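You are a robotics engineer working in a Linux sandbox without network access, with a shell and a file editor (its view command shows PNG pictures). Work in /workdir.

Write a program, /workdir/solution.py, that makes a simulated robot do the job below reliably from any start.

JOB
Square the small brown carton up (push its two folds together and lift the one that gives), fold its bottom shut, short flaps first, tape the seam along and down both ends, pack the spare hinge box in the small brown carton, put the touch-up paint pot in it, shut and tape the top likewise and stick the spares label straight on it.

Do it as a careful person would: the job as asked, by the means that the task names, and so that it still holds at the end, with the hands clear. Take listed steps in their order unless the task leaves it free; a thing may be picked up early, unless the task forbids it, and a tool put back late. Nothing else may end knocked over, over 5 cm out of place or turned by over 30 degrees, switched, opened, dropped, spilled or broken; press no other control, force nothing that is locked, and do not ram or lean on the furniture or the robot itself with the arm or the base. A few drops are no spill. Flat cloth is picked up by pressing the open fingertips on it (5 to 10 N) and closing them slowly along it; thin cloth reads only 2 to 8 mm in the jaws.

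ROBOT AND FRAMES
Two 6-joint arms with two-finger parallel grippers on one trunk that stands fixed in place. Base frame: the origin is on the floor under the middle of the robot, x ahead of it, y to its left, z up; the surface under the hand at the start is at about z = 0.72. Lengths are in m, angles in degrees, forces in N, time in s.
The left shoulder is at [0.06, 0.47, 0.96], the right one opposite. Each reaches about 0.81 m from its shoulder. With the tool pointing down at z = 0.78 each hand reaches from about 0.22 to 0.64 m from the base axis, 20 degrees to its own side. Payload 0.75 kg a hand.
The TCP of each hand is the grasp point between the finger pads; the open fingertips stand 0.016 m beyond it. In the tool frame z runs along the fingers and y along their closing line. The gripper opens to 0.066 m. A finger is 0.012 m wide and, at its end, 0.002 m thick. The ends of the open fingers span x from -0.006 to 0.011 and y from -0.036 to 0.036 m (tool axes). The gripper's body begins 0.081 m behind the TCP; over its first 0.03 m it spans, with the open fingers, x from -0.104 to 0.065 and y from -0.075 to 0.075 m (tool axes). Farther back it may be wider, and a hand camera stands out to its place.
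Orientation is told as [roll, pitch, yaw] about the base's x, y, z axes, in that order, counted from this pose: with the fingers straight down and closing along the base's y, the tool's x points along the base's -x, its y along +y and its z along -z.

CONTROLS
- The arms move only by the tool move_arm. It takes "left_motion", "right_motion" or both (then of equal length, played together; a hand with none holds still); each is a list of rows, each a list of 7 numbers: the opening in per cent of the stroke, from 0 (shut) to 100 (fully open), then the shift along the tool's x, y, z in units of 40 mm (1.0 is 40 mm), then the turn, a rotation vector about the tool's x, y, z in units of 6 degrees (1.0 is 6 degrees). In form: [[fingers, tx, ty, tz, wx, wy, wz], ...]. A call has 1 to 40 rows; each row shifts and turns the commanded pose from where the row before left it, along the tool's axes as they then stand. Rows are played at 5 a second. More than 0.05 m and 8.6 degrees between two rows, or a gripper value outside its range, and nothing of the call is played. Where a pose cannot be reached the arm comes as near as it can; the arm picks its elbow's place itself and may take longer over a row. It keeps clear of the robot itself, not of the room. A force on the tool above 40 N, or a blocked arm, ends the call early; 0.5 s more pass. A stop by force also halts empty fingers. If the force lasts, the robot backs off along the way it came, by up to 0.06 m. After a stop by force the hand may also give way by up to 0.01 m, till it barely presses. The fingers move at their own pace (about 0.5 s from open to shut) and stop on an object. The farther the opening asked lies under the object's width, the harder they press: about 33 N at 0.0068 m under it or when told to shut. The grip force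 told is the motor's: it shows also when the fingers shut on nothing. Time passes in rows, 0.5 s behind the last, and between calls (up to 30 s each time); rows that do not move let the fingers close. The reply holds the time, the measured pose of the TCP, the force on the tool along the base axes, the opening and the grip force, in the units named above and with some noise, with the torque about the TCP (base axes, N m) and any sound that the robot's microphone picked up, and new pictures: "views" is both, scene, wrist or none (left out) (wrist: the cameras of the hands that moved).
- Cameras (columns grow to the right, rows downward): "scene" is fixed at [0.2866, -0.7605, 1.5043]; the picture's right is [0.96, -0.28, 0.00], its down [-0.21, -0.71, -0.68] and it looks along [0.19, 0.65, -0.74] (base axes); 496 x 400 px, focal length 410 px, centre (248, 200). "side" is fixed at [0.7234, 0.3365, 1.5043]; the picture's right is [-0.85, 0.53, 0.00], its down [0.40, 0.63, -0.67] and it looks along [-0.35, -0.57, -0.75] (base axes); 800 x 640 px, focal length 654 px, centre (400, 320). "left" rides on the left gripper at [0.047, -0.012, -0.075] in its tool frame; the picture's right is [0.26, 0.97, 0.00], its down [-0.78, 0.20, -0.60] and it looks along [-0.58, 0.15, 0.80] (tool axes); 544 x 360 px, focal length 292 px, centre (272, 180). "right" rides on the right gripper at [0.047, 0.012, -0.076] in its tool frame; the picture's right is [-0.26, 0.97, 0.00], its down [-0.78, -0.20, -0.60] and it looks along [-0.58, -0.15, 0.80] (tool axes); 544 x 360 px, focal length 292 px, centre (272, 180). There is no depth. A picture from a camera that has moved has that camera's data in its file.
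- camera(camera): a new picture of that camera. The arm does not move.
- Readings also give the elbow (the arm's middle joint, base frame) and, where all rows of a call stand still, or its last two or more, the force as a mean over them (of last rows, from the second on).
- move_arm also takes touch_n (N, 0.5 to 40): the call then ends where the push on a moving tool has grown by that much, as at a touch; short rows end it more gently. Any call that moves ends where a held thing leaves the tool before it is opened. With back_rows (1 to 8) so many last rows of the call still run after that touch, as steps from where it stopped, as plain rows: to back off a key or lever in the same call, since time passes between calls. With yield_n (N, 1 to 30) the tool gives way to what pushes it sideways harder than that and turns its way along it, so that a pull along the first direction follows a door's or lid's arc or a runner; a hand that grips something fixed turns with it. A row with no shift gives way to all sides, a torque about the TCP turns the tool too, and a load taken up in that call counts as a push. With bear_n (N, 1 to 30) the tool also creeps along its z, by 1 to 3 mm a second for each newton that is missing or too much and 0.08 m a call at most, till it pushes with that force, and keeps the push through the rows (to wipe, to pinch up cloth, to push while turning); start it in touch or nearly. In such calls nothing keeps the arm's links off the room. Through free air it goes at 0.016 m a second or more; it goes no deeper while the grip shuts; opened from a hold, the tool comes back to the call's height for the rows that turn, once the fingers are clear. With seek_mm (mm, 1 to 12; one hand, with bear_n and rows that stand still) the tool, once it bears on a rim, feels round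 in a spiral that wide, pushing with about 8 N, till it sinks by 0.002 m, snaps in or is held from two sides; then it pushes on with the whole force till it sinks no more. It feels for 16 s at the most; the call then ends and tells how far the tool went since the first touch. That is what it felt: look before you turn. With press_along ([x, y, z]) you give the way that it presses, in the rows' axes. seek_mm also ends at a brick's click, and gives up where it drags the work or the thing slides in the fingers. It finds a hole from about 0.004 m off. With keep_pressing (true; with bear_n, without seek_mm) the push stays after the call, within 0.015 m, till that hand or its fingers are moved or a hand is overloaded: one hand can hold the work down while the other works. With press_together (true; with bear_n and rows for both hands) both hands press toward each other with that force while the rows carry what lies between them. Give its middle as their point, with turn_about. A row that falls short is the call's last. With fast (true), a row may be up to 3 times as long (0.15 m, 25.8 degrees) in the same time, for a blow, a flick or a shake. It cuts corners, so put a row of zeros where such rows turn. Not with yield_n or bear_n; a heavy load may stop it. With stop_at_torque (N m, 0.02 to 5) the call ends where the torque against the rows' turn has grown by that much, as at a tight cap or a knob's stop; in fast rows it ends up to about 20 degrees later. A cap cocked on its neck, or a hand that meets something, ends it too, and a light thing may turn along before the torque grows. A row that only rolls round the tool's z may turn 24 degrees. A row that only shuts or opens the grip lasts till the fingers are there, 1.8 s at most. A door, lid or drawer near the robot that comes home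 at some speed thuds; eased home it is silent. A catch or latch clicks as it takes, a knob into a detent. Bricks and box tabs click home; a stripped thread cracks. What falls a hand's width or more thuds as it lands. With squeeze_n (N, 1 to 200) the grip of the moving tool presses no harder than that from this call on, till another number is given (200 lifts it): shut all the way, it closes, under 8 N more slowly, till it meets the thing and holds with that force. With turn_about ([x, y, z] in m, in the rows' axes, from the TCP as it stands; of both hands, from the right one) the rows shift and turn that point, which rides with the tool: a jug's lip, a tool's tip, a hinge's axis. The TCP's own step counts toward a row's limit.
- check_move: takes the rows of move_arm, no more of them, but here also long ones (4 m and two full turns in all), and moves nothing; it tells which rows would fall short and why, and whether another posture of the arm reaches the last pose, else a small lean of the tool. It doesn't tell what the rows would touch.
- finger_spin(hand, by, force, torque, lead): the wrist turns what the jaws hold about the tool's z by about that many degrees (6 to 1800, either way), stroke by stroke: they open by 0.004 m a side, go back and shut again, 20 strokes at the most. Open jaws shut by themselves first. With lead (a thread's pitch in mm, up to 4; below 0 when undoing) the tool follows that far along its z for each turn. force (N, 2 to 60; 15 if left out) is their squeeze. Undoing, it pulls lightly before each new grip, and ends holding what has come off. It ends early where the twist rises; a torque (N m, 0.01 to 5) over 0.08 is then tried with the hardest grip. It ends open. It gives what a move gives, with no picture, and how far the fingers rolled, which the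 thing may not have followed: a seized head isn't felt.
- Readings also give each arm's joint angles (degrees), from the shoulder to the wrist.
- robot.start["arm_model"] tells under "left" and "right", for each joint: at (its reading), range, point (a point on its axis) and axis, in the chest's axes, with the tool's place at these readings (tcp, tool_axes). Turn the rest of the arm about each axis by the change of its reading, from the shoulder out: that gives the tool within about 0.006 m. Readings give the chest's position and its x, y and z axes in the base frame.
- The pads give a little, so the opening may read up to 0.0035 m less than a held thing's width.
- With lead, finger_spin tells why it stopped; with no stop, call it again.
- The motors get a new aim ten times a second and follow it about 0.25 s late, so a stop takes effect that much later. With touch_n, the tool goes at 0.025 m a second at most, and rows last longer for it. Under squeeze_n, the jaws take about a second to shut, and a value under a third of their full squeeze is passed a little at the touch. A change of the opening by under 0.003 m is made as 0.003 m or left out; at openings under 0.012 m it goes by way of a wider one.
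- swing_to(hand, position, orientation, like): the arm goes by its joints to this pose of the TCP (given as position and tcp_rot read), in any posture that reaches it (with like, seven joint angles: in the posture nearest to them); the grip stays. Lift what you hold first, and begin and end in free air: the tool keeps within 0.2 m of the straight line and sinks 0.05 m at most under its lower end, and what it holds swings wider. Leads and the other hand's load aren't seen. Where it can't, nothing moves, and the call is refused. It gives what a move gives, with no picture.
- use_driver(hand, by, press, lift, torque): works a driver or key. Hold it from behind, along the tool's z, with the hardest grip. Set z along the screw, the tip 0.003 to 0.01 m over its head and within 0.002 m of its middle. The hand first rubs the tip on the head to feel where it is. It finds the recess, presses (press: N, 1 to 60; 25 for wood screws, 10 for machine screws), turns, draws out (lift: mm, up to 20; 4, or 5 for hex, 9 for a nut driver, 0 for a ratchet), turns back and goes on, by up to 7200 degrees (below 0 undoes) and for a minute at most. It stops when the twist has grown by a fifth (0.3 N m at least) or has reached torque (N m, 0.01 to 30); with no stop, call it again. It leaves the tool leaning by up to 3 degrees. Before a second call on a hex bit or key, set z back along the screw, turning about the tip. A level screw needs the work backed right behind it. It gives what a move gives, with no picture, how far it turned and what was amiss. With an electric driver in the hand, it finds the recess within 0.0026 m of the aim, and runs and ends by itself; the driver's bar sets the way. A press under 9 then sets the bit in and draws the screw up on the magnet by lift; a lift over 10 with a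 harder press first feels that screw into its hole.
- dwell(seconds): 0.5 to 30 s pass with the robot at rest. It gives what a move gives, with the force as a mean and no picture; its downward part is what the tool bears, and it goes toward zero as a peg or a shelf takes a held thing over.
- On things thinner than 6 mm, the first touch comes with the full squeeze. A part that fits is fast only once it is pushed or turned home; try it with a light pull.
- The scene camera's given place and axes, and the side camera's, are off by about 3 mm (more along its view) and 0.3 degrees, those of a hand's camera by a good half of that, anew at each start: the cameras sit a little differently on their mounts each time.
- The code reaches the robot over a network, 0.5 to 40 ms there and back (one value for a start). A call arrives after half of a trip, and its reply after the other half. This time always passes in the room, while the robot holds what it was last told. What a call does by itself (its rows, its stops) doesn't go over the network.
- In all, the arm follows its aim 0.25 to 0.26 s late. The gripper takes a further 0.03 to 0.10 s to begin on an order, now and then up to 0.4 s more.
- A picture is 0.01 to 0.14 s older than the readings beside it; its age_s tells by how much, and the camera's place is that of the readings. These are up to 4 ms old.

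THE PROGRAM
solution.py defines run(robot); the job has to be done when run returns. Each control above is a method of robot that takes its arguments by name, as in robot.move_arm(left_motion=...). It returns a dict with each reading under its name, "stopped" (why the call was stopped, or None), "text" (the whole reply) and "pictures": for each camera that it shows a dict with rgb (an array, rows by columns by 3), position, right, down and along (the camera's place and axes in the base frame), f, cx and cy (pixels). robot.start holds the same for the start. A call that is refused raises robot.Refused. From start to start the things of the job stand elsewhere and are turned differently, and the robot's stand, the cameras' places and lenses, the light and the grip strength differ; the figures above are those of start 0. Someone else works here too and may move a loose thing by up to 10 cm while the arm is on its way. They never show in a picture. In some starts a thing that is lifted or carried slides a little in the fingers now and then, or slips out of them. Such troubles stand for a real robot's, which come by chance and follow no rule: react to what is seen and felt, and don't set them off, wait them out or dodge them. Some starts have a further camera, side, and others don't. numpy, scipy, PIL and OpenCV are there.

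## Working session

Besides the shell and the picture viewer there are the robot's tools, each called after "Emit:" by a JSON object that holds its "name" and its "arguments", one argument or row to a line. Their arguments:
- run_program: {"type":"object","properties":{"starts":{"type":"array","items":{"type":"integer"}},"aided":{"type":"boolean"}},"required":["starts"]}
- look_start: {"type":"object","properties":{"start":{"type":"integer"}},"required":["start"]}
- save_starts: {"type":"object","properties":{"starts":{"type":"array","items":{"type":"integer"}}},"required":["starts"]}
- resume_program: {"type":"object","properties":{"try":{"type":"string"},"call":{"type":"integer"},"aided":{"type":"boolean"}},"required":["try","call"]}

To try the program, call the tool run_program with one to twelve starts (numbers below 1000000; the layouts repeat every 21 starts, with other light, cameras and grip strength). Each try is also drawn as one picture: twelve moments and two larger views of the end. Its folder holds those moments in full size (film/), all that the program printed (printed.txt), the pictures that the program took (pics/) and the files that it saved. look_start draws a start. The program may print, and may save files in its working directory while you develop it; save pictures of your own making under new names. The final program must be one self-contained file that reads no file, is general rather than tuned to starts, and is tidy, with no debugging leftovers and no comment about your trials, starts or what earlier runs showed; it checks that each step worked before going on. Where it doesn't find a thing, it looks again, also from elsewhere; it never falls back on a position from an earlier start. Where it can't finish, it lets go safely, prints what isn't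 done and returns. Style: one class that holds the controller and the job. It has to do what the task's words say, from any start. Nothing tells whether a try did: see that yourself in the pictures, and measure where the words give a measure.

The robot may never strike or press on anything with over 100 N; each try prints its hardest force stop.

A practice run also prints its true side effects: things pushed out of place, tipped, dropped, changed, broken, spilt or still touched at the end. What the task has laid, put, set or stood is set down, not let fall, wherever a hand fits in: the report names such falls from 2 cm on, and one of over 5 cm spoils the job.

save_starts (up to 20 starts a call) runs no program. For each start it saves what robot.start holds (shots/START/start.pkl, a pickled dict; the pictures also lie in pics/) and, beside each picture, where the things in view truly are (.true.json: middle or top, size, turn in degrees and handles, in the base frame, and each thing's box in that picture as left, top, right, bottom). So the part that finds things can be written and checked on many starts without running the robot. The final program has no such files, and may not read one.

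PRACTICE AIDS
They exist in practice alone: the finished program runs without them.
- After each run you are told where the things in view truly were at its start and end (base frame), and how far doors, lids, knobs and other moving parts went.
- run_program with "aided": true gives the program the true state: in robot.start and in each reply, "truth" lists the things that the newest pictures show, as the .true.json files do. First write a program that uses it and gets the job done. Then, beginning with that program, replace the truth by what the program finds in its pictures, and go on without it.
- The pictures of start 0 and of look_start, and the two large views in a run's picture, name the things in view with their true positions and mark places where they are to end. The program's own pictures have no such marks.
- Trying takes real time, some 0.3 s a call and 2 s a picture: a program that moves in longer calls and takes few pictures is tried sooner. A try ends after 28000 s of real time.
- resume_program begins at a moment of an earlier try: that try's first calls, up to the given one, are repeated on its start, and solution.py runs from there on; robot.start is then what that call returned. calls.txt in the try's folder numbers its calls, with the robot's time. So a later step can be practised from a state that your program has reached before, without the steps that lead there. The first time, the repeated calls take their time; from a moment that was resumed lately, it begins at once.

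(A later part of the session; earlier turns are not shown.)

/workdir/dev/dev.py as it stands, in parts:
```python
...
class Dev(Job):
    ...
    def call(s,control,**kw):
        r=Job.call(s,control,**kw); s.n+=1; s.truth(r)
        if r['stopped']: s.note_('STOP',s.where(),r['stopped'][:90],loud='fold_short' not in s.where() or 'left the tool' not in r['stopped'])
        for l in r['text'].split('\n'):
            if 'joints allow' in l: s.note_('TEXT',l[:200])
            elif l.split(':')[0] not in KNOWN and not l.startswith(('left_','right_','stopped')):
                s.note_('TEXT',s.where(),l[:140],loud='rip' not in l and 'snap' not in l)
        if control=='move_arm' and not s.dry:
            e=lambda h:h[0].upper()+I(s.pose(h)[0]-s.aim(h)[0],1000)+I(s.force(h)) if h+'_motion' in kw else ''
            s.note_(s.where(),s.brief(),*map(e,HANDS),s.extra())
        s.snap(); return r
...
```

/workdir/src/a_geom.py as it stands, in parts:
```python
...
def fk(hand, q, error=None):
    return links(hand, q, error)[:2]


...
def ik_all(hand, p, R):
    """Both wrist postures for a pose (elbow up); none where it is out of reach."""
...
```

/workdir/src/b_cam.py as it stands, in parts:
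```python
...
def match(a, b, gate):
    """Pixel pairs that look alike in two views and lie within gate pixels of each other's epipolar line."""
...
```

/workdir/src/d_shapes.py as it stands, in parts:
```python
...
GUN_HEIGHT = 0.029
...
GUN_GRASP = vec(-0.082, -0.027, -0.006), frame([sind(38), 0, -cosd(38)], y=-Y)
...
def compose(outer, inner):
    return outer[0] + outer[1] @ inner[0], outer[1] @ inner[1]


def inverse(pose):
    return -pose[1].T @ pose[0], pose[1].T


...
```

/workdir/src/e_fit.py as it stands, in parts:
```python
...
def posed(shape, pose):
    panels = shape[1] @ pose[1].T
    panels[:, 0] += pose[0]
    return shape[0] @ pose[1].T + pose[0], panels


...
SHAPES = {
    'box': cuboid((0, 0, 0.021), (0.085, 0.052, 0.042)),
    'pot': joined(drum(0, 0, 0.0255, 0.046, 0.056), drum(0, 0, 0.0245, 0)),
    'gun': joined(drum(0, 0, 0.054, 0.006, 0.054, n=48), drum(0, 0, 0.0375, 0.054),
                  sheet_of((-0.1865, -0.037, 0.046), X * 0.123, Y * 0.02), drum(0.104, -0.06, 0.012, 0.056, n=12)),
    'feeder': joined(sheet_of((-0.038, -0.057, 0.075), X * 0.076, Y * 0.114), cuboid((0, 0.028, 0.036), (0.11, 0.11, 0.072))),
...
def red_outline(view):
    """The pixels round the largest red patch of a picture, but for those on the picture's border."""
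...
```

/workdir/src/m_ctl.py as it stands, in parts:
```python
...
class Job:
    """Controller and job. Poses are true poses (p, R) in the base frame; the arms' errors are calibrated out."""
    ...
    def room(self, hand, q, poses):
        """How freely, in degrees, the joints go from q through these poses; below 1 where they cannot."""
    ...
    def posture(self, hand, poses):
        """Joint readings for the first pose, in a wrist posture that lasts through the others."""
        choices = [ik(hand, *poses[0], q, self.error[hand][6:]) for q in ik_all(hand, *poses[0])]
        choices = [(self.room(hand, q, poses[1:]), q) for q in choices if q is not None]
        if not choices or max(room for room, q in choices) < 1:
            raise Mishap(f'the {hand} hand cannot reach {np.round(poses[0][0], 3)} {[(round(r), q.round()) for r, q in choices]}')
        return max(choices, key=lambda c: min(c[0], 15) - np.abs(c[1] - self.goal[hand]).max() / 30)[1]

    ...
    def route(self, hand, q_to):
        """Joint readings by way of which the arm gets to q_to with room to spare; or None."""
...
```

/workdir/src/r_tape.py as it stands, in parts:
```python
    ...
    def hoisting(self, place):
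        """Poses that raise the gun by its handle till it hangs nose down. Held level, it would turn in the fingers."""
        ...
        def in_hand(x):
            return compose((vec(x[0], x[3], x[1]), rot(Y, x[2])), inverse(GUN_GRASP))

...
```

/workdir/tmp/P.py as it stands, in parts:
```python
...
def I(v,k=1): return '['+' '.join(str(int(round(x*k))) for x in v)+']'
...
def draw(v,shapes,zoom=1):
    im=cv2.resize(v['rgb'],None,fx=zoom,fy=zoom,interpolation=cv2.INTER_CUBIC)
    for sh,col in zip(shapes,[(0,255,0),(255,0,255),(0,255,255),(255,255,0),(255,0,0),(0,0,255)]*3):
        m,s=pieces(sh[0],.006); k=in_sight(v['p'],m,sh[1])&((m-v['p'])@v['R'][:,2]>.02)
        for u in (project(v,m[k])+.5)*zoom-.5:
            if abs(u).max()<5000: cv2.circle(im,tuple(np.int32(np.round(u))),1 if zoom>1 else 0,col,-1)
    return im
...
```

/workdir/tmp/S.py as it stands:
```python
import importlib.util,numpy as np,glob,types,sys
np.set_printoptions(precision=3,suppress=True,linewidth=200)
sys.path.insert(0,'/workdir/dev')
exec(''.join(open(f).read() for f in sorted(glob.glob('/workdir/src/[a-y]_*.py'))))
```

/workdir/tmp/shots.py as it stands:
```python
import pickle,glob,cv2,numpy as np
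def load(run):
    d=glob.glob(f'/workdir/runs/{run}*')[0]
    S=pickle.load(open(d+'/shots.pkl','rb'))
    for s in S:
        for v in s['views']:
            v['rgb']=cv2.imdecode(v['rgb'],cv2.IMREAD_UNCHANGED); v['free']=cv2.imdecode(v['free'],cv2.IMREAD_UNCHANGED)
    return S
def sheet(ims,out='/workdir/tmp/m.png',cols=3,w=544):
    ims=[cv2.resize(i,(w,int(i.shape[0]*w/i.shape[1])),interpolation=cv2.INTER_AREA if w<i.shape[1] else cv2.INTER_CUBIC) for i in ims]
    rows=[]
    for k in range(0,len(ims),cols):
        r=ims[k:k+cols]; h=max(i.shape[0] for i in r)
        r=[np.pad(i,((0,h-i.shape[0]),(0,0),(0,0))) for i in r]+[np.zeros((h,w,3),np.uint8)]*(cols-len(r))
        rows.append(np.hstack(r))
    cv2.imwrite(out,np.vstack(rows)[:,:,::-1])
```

View /workdir/tmp/m.png

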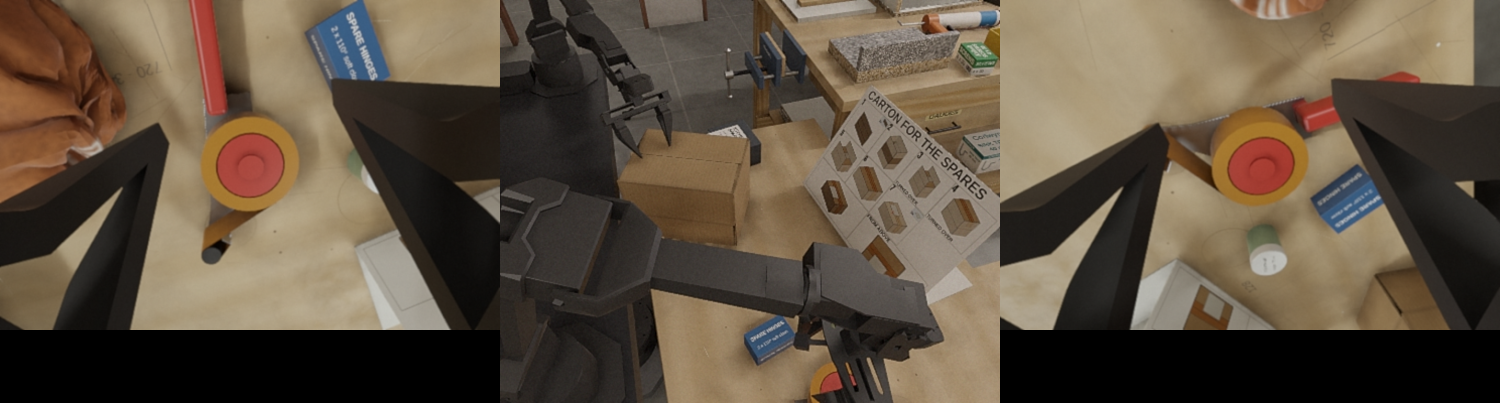

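```bash
cd /workdir && awk -F'[# ]' '$2>=202 && $2<=212 || $2>=263 && $2<=300' runs/075_start0/trace.txt | grep -v "room\|thing" | sed 's/C\[[^]]*\] -[0-9]* t90 w88//; s/\[34[0-9] -7[0-9] -2[0-9]\]\[90[^]]*\]//' | cut -c1-190 | head -60; head -c 1500 runs/075_start0/printed.txt
```

```text
#202 TEXT right joints allow a turn about the tool's z of: [170.0, -180.0]
#202 grasp_gun:1663   R[1 0 -1][-2 1 3] 
#203 RECOVER ['shut_and_tape:1792', 'take_gun:1674', 'grasp_gun:1667', 'move:898', 'by_lines:839'] 
#204 TEXT left joints allow a turn about the tool's z of: [160.0, -180.0]
#204 stay:904  L[0 -1 1][-2 3 2]   roller[475 -425 -160] GAM38
#205 TEXT left joints allow a turn about the tool's z of: [160.0, -180.0]
#205 back_off:1983  L[0 -1 2][0 2 2]  [345 -79 -25][89 104 89 100] roller[475 -425 -160] GAM38
#206 TEXT left joints allow a turn about the tool's z of: [160.0, -180.0]
#206 back_off:1987 C[305 -154 856] -26 t90 w89 L[-1 -1 0][4 -8 -1]  [344 -76 -26][54 104 54 100] roller[482 -421 -160] GAM38
#207 TEXT right joints allow a turn about the tool's z of: [170.0, -180.0]
#207 stay:904 C[305 -154 856] -26 t90 w89  R[2 0 2][0 -1 -6] [344 -76 -26][54 104 54 100] roller[484 -418 -160] GAM39
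#208 TEXT right joints allow a turn about the tool's z of: [160.0, -190.0]
#208 back_off:1987 C[305 -154 856] -26 t90 w89  R[3 0 2][5 -3 -12] [344 -76 -26][54 104 54 100] roller[486 -417 -142] GAM47
#209 TEXT right joints allow a turn about the tool's z of: [100.0, -250.0]
#209 back_off:1987 C[305 -154 856] -26 t90 w89  R[3 -2 5][2 -3 -6] [344 -76 -26][54 104 54 100] roller[485 -421 -84] GAM51
#210 TEXT right joints allow a turn about the tool's z of: [0.0, -340.0]
#210 put_back:1716 C[305 -154 856] -26 t90 w89  R[1 -1 5][-8 3 -4] [344 -76 -26][54 104 54 100] roller[396 -447 -151] GAM51
#211 TEXT right joints allow a turn about the tool's z of: [160.0, -180.0]
#211 put_back:1717 C[305 -154 856] -26 t90 w89  R[6 2 4][2 0 1] [344 -76 -26][54 104 54 100] roller[486 -414 -161] GAM44
#212 TEXT right joints allow a turn about the tool's z of: [170.0, -180.0]
#212 put_back:1719 C[305 -154 856] -26 t90 w89  R[0 2 0][-6 2 12] [344 -76 -26][54 104 54 100]
#263 TEXT right joints allow a turn about the tool's z of: [180.0, -160.0]
#263 grasp_gun:1667   R[-1 -2 4][-8 2 -4]  roller[389 -455 -147] GAM50
#267 gun in hand [-88 -27 -5] 48.5 true [-83 -26 -4] 49.7 roller err [4 0 5]
#268 TEXT right joints allow a turn about the tool's z of: [200.0, -150.0]
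#268 tape_seam:1746   R[-1 3 12][-10 -1 -4]  roller[573 -17 250] GAM49
#270 TEXT right joints allow a turn about the tool's z of: [210.0, -130.0]
#270 tape_seam:1746   R[2 -1 9][-12 -6 -11]  roller[167 -5 36] GAM46
#274 gun in hand [-97 -26 -2] 43.5 true [-90 -25 -7] 46.4 roller err [6 3 6]
#275 TEXT right joints allow a turn about the tool's z of: [230.0, -120.0]
#275 tape_seam:1749   R[1 2 5][9 4 -2]  roller[157 10 -30] GAM46
#276 TEXT right joints allow a turn about the tool's z of: [230.0, -120.0]
#276 tape_seam:1750   R[-1 0 1][6 4 -2]  roller[156 5 -34] GAM46
#277 TEXT right joints allow a turn about the tool's z of: [230.0, -120.0]
#277 tape_seam:1751   R[1 -1 -1][13 6 -3]  roller[138 6 -35] GAM46
#278 TEXT right joints allow a turn about the tool's z of: [220.0, -120.0]
#278 TEXT tape_seam:1752 heard: rip
#278 tape_seam:1752   R[-3 -1 -2][11 2 -4]  roller[136 3 -37] GAM46
#279 TEXT right joints allow a turn about the tool's z of: [220.0, -130.0]
#279 TEXT tape_seam:1753 heard: rip
#279 tape_seam:1753   R[-8 6 2][-2 -4 -7]  roller[129 11 9] GAM47
#280 TEXT right joints allow a turn about the tool's z of: [220.0, -130.0]
#280 tape_seam:1755   R[-5 5 -3][12 7 -1]  roller[120 9 19] GAM47
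#281 TEXT right joints allow a turn about the tool's z of: [220.0, -130.0]
#281 tape_seam:1756   R[0 2 -1][12 7 -1]  roller[118 6 17] GAM47
#282 TEXT right joints allow a turn about the tool's z of: [210.0, -130.0]
#282 tape_seam:1757   R[0 -6 -8][6 3 4] [344 -78 -25][91 104 91 100] roller[120 -1 11] GAM47
#283 TEXT right joints allow a turn about the tool's z of: [210.0, -140.0]
#283 TEXT tape_seam:1758 heard: rip
#283 tape_seam:1758   R[1 -6 -7][7 4 10] [344 -78 -25][91 104 91 100] roller[93 -2 12] GAM46
#284 TEXT left joints allow a turn about the tool's z of: [160.0, -180.0]
#284 tape_seam:1761  L[1 0 -1][1 0 -5]  [344 -78 -25][91 104 90 100] roller[93 -2 12] GAM46
#285 TEXT left joints allow a turn about the tool's z of: [110.0, -240.0]
#285 tape_seam:1762  L[1 -2 -1][-6 6 1]  [344 -78 -25][91 104 90 100] roller[93 -2 12] GAM46
#286 TEXT left joints allow a turn about the tool's z of: [100.0, -240.0]
#286 tape_seam:1763  L[-1 -1 0][0 -2 5]  [344 -78 -25][91 104 90 100] roller[93 -2 12] GAM46
#287 TEXT left joints allow a turn about the tool's z of: [100.0, -240.0]
#287 tape_seam:1764  L[1 -1 0][2 -2 18]  [344 -78 -25][91 104 90 100] roller[91 -3 12] GAM46
#288 TEXT right joints allow a turn about the tool's z of: [200.0, -150.0]
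#288 TEXT tape_seam:1767 heard: rip
#25 all [2 0 0] box[2 2 0] feeder[3 1 -1] gun[3 1 -1] leaflet[4 2 0] pot[2 1 0]
#193 thing fold_long_flaps:1606 gun q24 err[3 1 -45] 
Going on after a mishap: a pose is out of reach [('right', array([ 0.416, -0.601,  0.799]), array([-19.,  15., 135., -11.,   4., 175.]))].
#203 RECOVER ['shut_and_tape:1792', 'take_gun:1674', 'grasp_gun:1667', 'move:898', 'by_lines:839'] C[305 -156 856] -26 t90 w88
#220 see recover:1996 [346 -77 -26] 91 off [-2 2 -1] q [24 24] err [2 -1 0] 89 [54 104 54 100]
#220 tape -0.08 0.01
#220 tape 0 0.01
#220 tape 0.08 0.03
#249 thing fold_long_flaps:1606 gun q24 err[2 1 -46] 
#274 gun in hand [-97 -26 -2] 43.5 true [-90 -25 -7] 46.4 roller err [6 3 6]
#303 STOP put_back:1716 stopped in row 31 (right hand): the held thing left the tool; the commanded pose is now th
#303 TEXT put_back:1716 heard: thud
Going on after a mishap: the gun has slipped out of the fingers.
#303 RECOVER ['shut_and_tape:1794', 'put_back:1716', 'travel:994', 'take_route:981', 'play:2096', 'play:881', 'take_stop:751'] C[307 -149 856] -25 t90 w88
#313 thing recover:1996 gun q6 None MOVED
#320 thing find:1153 gun q5 None MOVED
#333 thing find:1155 gun q6 None MOVED
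Taking the gun again: the gun is not to be seen.
#341 thing find:1153 gun q5 None MOVED
#354 thing find:1155 gun q7 None MOVED
Taking the gun again: the gun is not to be seen.
#362 thing find:1153 gun q3 None MOVED
#375 thing find:1155 gun q6 None MOVED
Taking the gun again: the gun is not to be seen.
#383 thing find:1153 g
```

```bash
cd /workdir && sed -i "s/if 'joints allow' in l: s.note_('TEXT',l\[:200\])/if 'joints allow' in l: pass/" dev/dev.py; cat > tmp/tr.py <<'E'
#!/usr/bin/env python3
"""tr.py run from to [grep] : compact trace"""
import sys,re,glob
d=glob.glob(f'/workdir/runs/{sys.argv[1]}*')[0]; a,b=int(sys.argv[2]),int(sys.argv[3]); pat=sys.argv[4] if len(sys.argv)>4 else ''
last={}
for l in open(d+'/trace.txt'):
    m=re.match(r'#(\d+) ',l)
    if not m or not a<=int(m[1])<=b or 'joints allow' in l or ' room ' in l or not re.search(pat,l): continue
    for k,r in enumerate((r'C\[[^]]*\] -?\d+ t\d+ w\d+',r'\[\d+ -?\d+ -?\d+\]\[-?\d+ -?\d+ -?\d+ -?\d+\]')):
        m=re.search(r,l)
        if m and (last.get(k)==m[0] or k==0 and re.search(r'\]\[-?\d+ -?\d+ -?\d+ -?\d+\]',l) and ' t90' in l): l=l.replace(m[0],'')
        if m: last[k]=m[0]
    print(re.sub(r' +',' ',l.strip())[:170])
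E
chmod +x tmp/tr.py; tmp/tr.py 075_start0 288 303; grep -n "^30[0-3]" runs/075_start0/calls.txt | cut -c1-200; python3 - <<'E'
import pickle,numpy as np
np.set_printoptions(precision=0,suppress=True)
S=pickle.load(open('/workdir/runs/075_start0/states.pkl','rb'))
for n in (263,268,270,301,302,303): print(n,S[n] and pickle.loads(S[n])['goal']['right'])
E
```

```text
#288 TEXT tape_seam:1767 heard: rip
#288 tape_seam:1767 R[-2 -4 -8][5 4 8] [346 -76 -25][91 104 90 100] roller[43 0 12] GAM46
#289 TEXT tape_seam:1767 heard: rip
#289 tape_seam:1767 R[-1 -5 -8][5 5 10] [346 -76 -25][91 104 91 100] roller[6 3 12] GAM46
#290 TEXT tape_seam:1767 heard: rip
#290 tape_seam:1767 R[-2 -4 -9][3 7 9] roller[-36 1 12] GAM46
#291 TEXT tape_seam:1767 heard: rip, rip
#291 tape_seam:1767 R[1 -2 -10][1 -6 0] [346 -74 -25][91 104 91 100] roller[-74 3 12] GAM46
#292 TEXT tape_seam:1767 heard: rip, rip
#292 tape_seam:1767 R[-4 -2 -8][3 -8 -2] roller[-108 0 12] GAM45
#293 tape_seam:1769 R[-6 0 -11][2 -8 -6] [346 -74 -25][91 104 90 100] roller[-136 0 0] GAM45
#294 tape_seam:1770 R[-3 -2 -3][1 0 -1] roller[-146 1 -9] GAM46
#295 TEXT tape_seam:1772 heard: rip
#295 tape_seam:1772 R[3 -4 -4][-6 8 -2] roller[-137 -4 -11] GAM45
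#296 TEXT tape_seam:1773 heard: rip
#296 tape_seam:1773 R[4 -5 1][-6 4 0] [347 -74 -25][91 104 90 100] roller[-136 -4 -45] GAM45
#297 tape_seam:1775 R[7 -6 0][-6 13 -7] roller[-136 -5 -47] GAM44
#298 TEXT tape_seam:1775 heard: snap
#298 tape_seam:1775 R[7 -5 1][-7 12 -5] roller[-136 -5 -46] GAM44
#299 tape_seam:1777 R[-1 0 -2][-1 3 -8] [347 -74 -25][91 104 91 100] roller[-195 4 82] GAM45
#300 tape_seam:1778 L[0 -1 -2][1 0 -5] [345 -71 -25][91 104 90 100] roller[-191 0 83] GAM45
#301 put_back:1716 R[-7 -5 10][1 2 0] roller[29 14 602] GAM44
#303 STOP put_back:1716 stopped in row 31 (right hand): the held thing left the tool; the commanded pose is now th
#303 TEXT put_back:1716 heard: thud
#303 put_back:1716 R[79 -13 119][-2 -1 0] roller[423 -481 -111] GAM12
#303 RECOVER ['shut_and_tape:1794', 'put_back:1716', 'travel:994', 'take_route:981', 'play:2096', 'play:881', 'take_stop:751']
300:300 544.8 s move_arm
301:301 552.7 s move_arm
302:302 554.0 s swing_to
303:303 561.4 s move_arm
263 [-14.  16.  98. 168. -77. -11.]
268 [  7.  19.  77.  93. -14. -27.]
270 [ 26.  21.  57.  24.  71. -43.]
301 [ 28. -24.  85.  61.  14.   5.]
302 [ 28. -24.  85.  61.  14.   5.]
303 [-15.  10. 102. 169. -73. -12.]
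```

```bash
cd /workdir && cat > tmp/t15.py <<'E'
exec(open('/workdir/tmp/P.py').read())
S=pickle.load(open('/workdir/runs/075_start0/states.pkl','rb'))
def J(n):
    j=Job.__new__(Job); j.__dict__.update(pickle.loads(S[n])); return j
def show(j,stops):
  for a,b in zip(stops,stops[1:]):
    print(I(a),end=' ')
    for k in np.linspace(0,1,6):
        p,R=fk('right',a+(b-a)*k); m=np.cross(R@j.load['right'][1],-Z*5.4)@R[:,1]; print(f'{m:.2f}/{p[2]:.2f}',end=' ')
    print()
j=J(300); q=j.posture('right',j.hoisting(j.gun_home)[::-1]); print(I(q)); show(j,j.route('right',q))
print(I(j.in_hand[0],1000))
for n in (302,303): print(I(J(n).goal['right']))
for roll in (0,):
  j.in_hand=inverse(GUN_GRASP); h=j.hoisting(j.gun_home); print([(round(j.room('right',q,h)),I(q)) for q in ik_all('right',*h[0])])
E
python3 tmp/t15.py
```

```text
[-15 10 102 169 -73 -12]
[100 12 68 -48 74 21] -0.01/1.18 0.02/1.21 0.10/1.27 0.19/1.35 0.24/1.44 0.23/1.50 
[28 -24 85 61 1 5] 0.23/1.50 0.23/1.49 0.23/1.49 0.23/1.49 0.22/1.48 0.22/1.47 
[28 -24 85 61 14 5] 0.22/1.47 0.22/1.49 0.23/1.50 0.23/1.51 0.22/1.51 0.21/1.52 
[28 -24 85 61 -18 5] 0.21/1.52 0.08/1.42 -0.08/1.30 -0.20/1.15 -0.27/1.02 -0.24/0.93 
[72 -26 65]
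[28 -24 85 61 14 5]
[-15 10 102 169 -73 -12]
[(7, '[-25 26 140 157 24 9]'), (-276, '[-25 26 140 -23 -24 -171]')]
```

View /workdir/runs/075_start5/film.png

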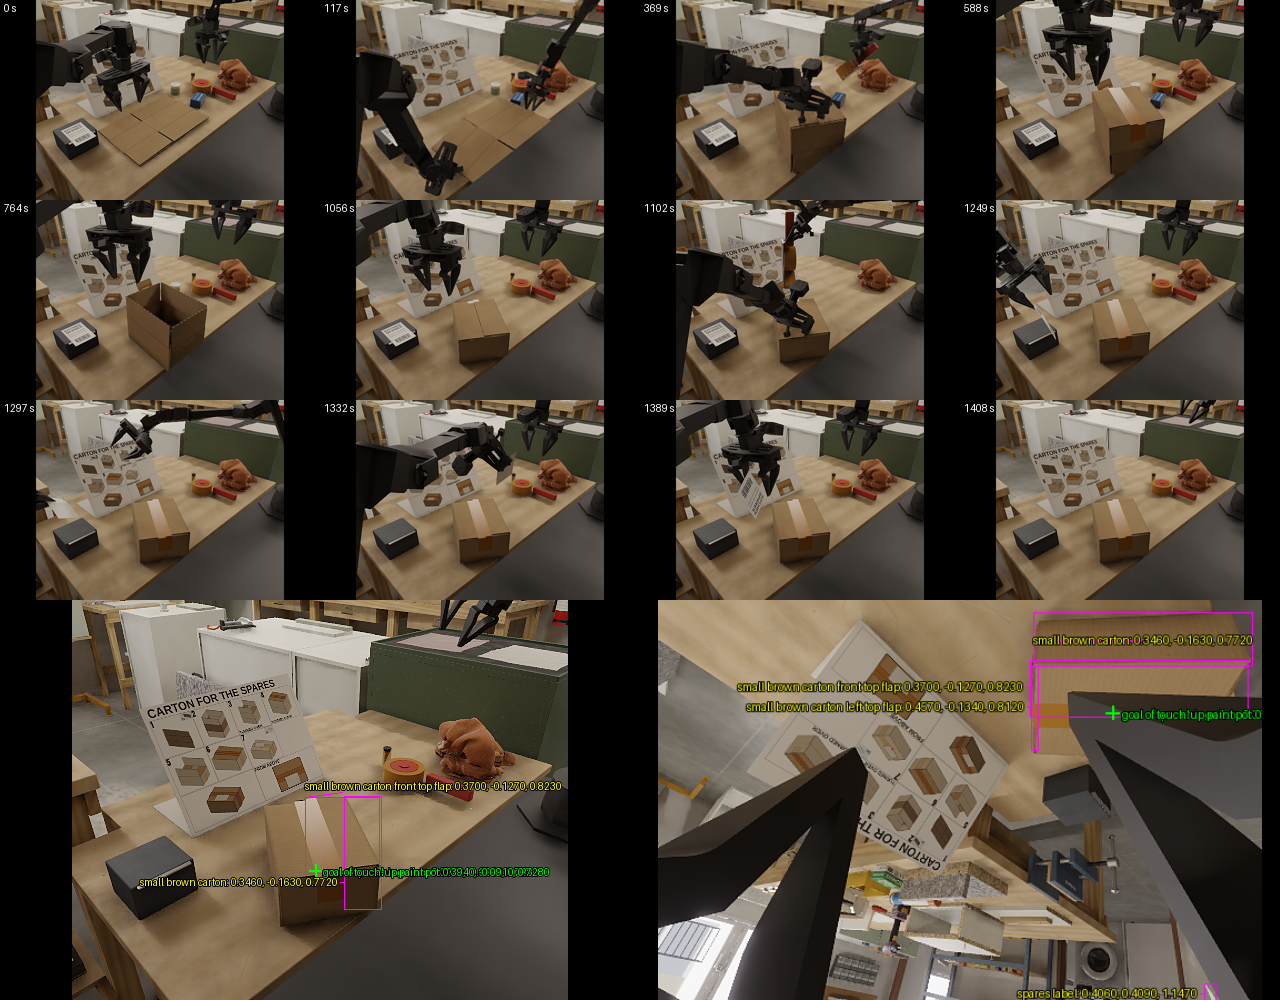

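```bash
cd /workdir && cat > tmp/t16.py <<'E'
exec(open('/workdir/tmp/P.py').read())
ims=[]
for run in ('075_start5','075_start1'):
    S=[s for s in load(run) if s['kind']=='gun held']
    for s in (S[1],):
        sh=posed(SHAPES['gun'],compose(compose(s['tool'],s['in_hand']),(-Z*GUN_HEIGHT,np.eye(3))))
        for v in s['views']:
            im=draw(v,[sh],1)
            if v['name']=='right': im[tuple(red_outline(v).T[::-1])]=(0,255,255)
            ims.append(im[:360])
sheet(ims,cols=3,w=544)
E
python3 tmp/t16.py
```

```text
(no output)
```

View /workdir/tmp/m.png

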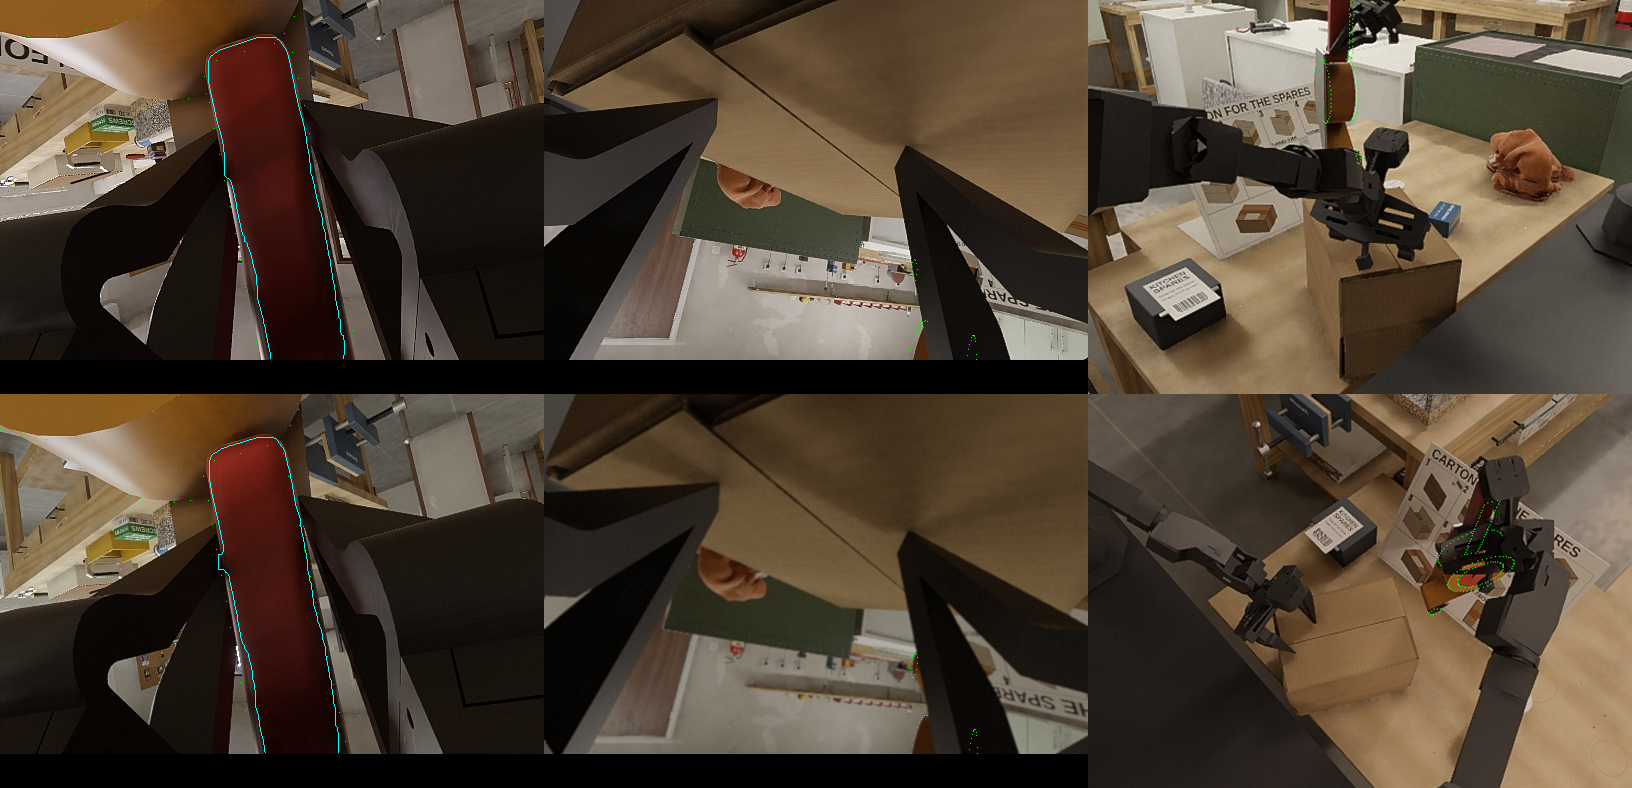

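```bash
cd /workdir && ls && wc -l src/*.py
```

```text
L
b.sh
dev
dry.py
dryall.sh
mk.py
old
pics
runs
shots
solution.py
src
start0
tmp
tools_montage.py
   175 src/a_geom.py
    75 src/b_cam.py
    42 src/c_body.py
   142 src/d_shapes.py
   211 src/e_fit.py
   426 src/m_ctl.py
   161 src/n_find.py
   244 src/p_square.py
   155 src/q_flaps.py
   201 src/r_tape.py
   142 src/s_pack.py
    69 src/t_job.py
  2043 total
```

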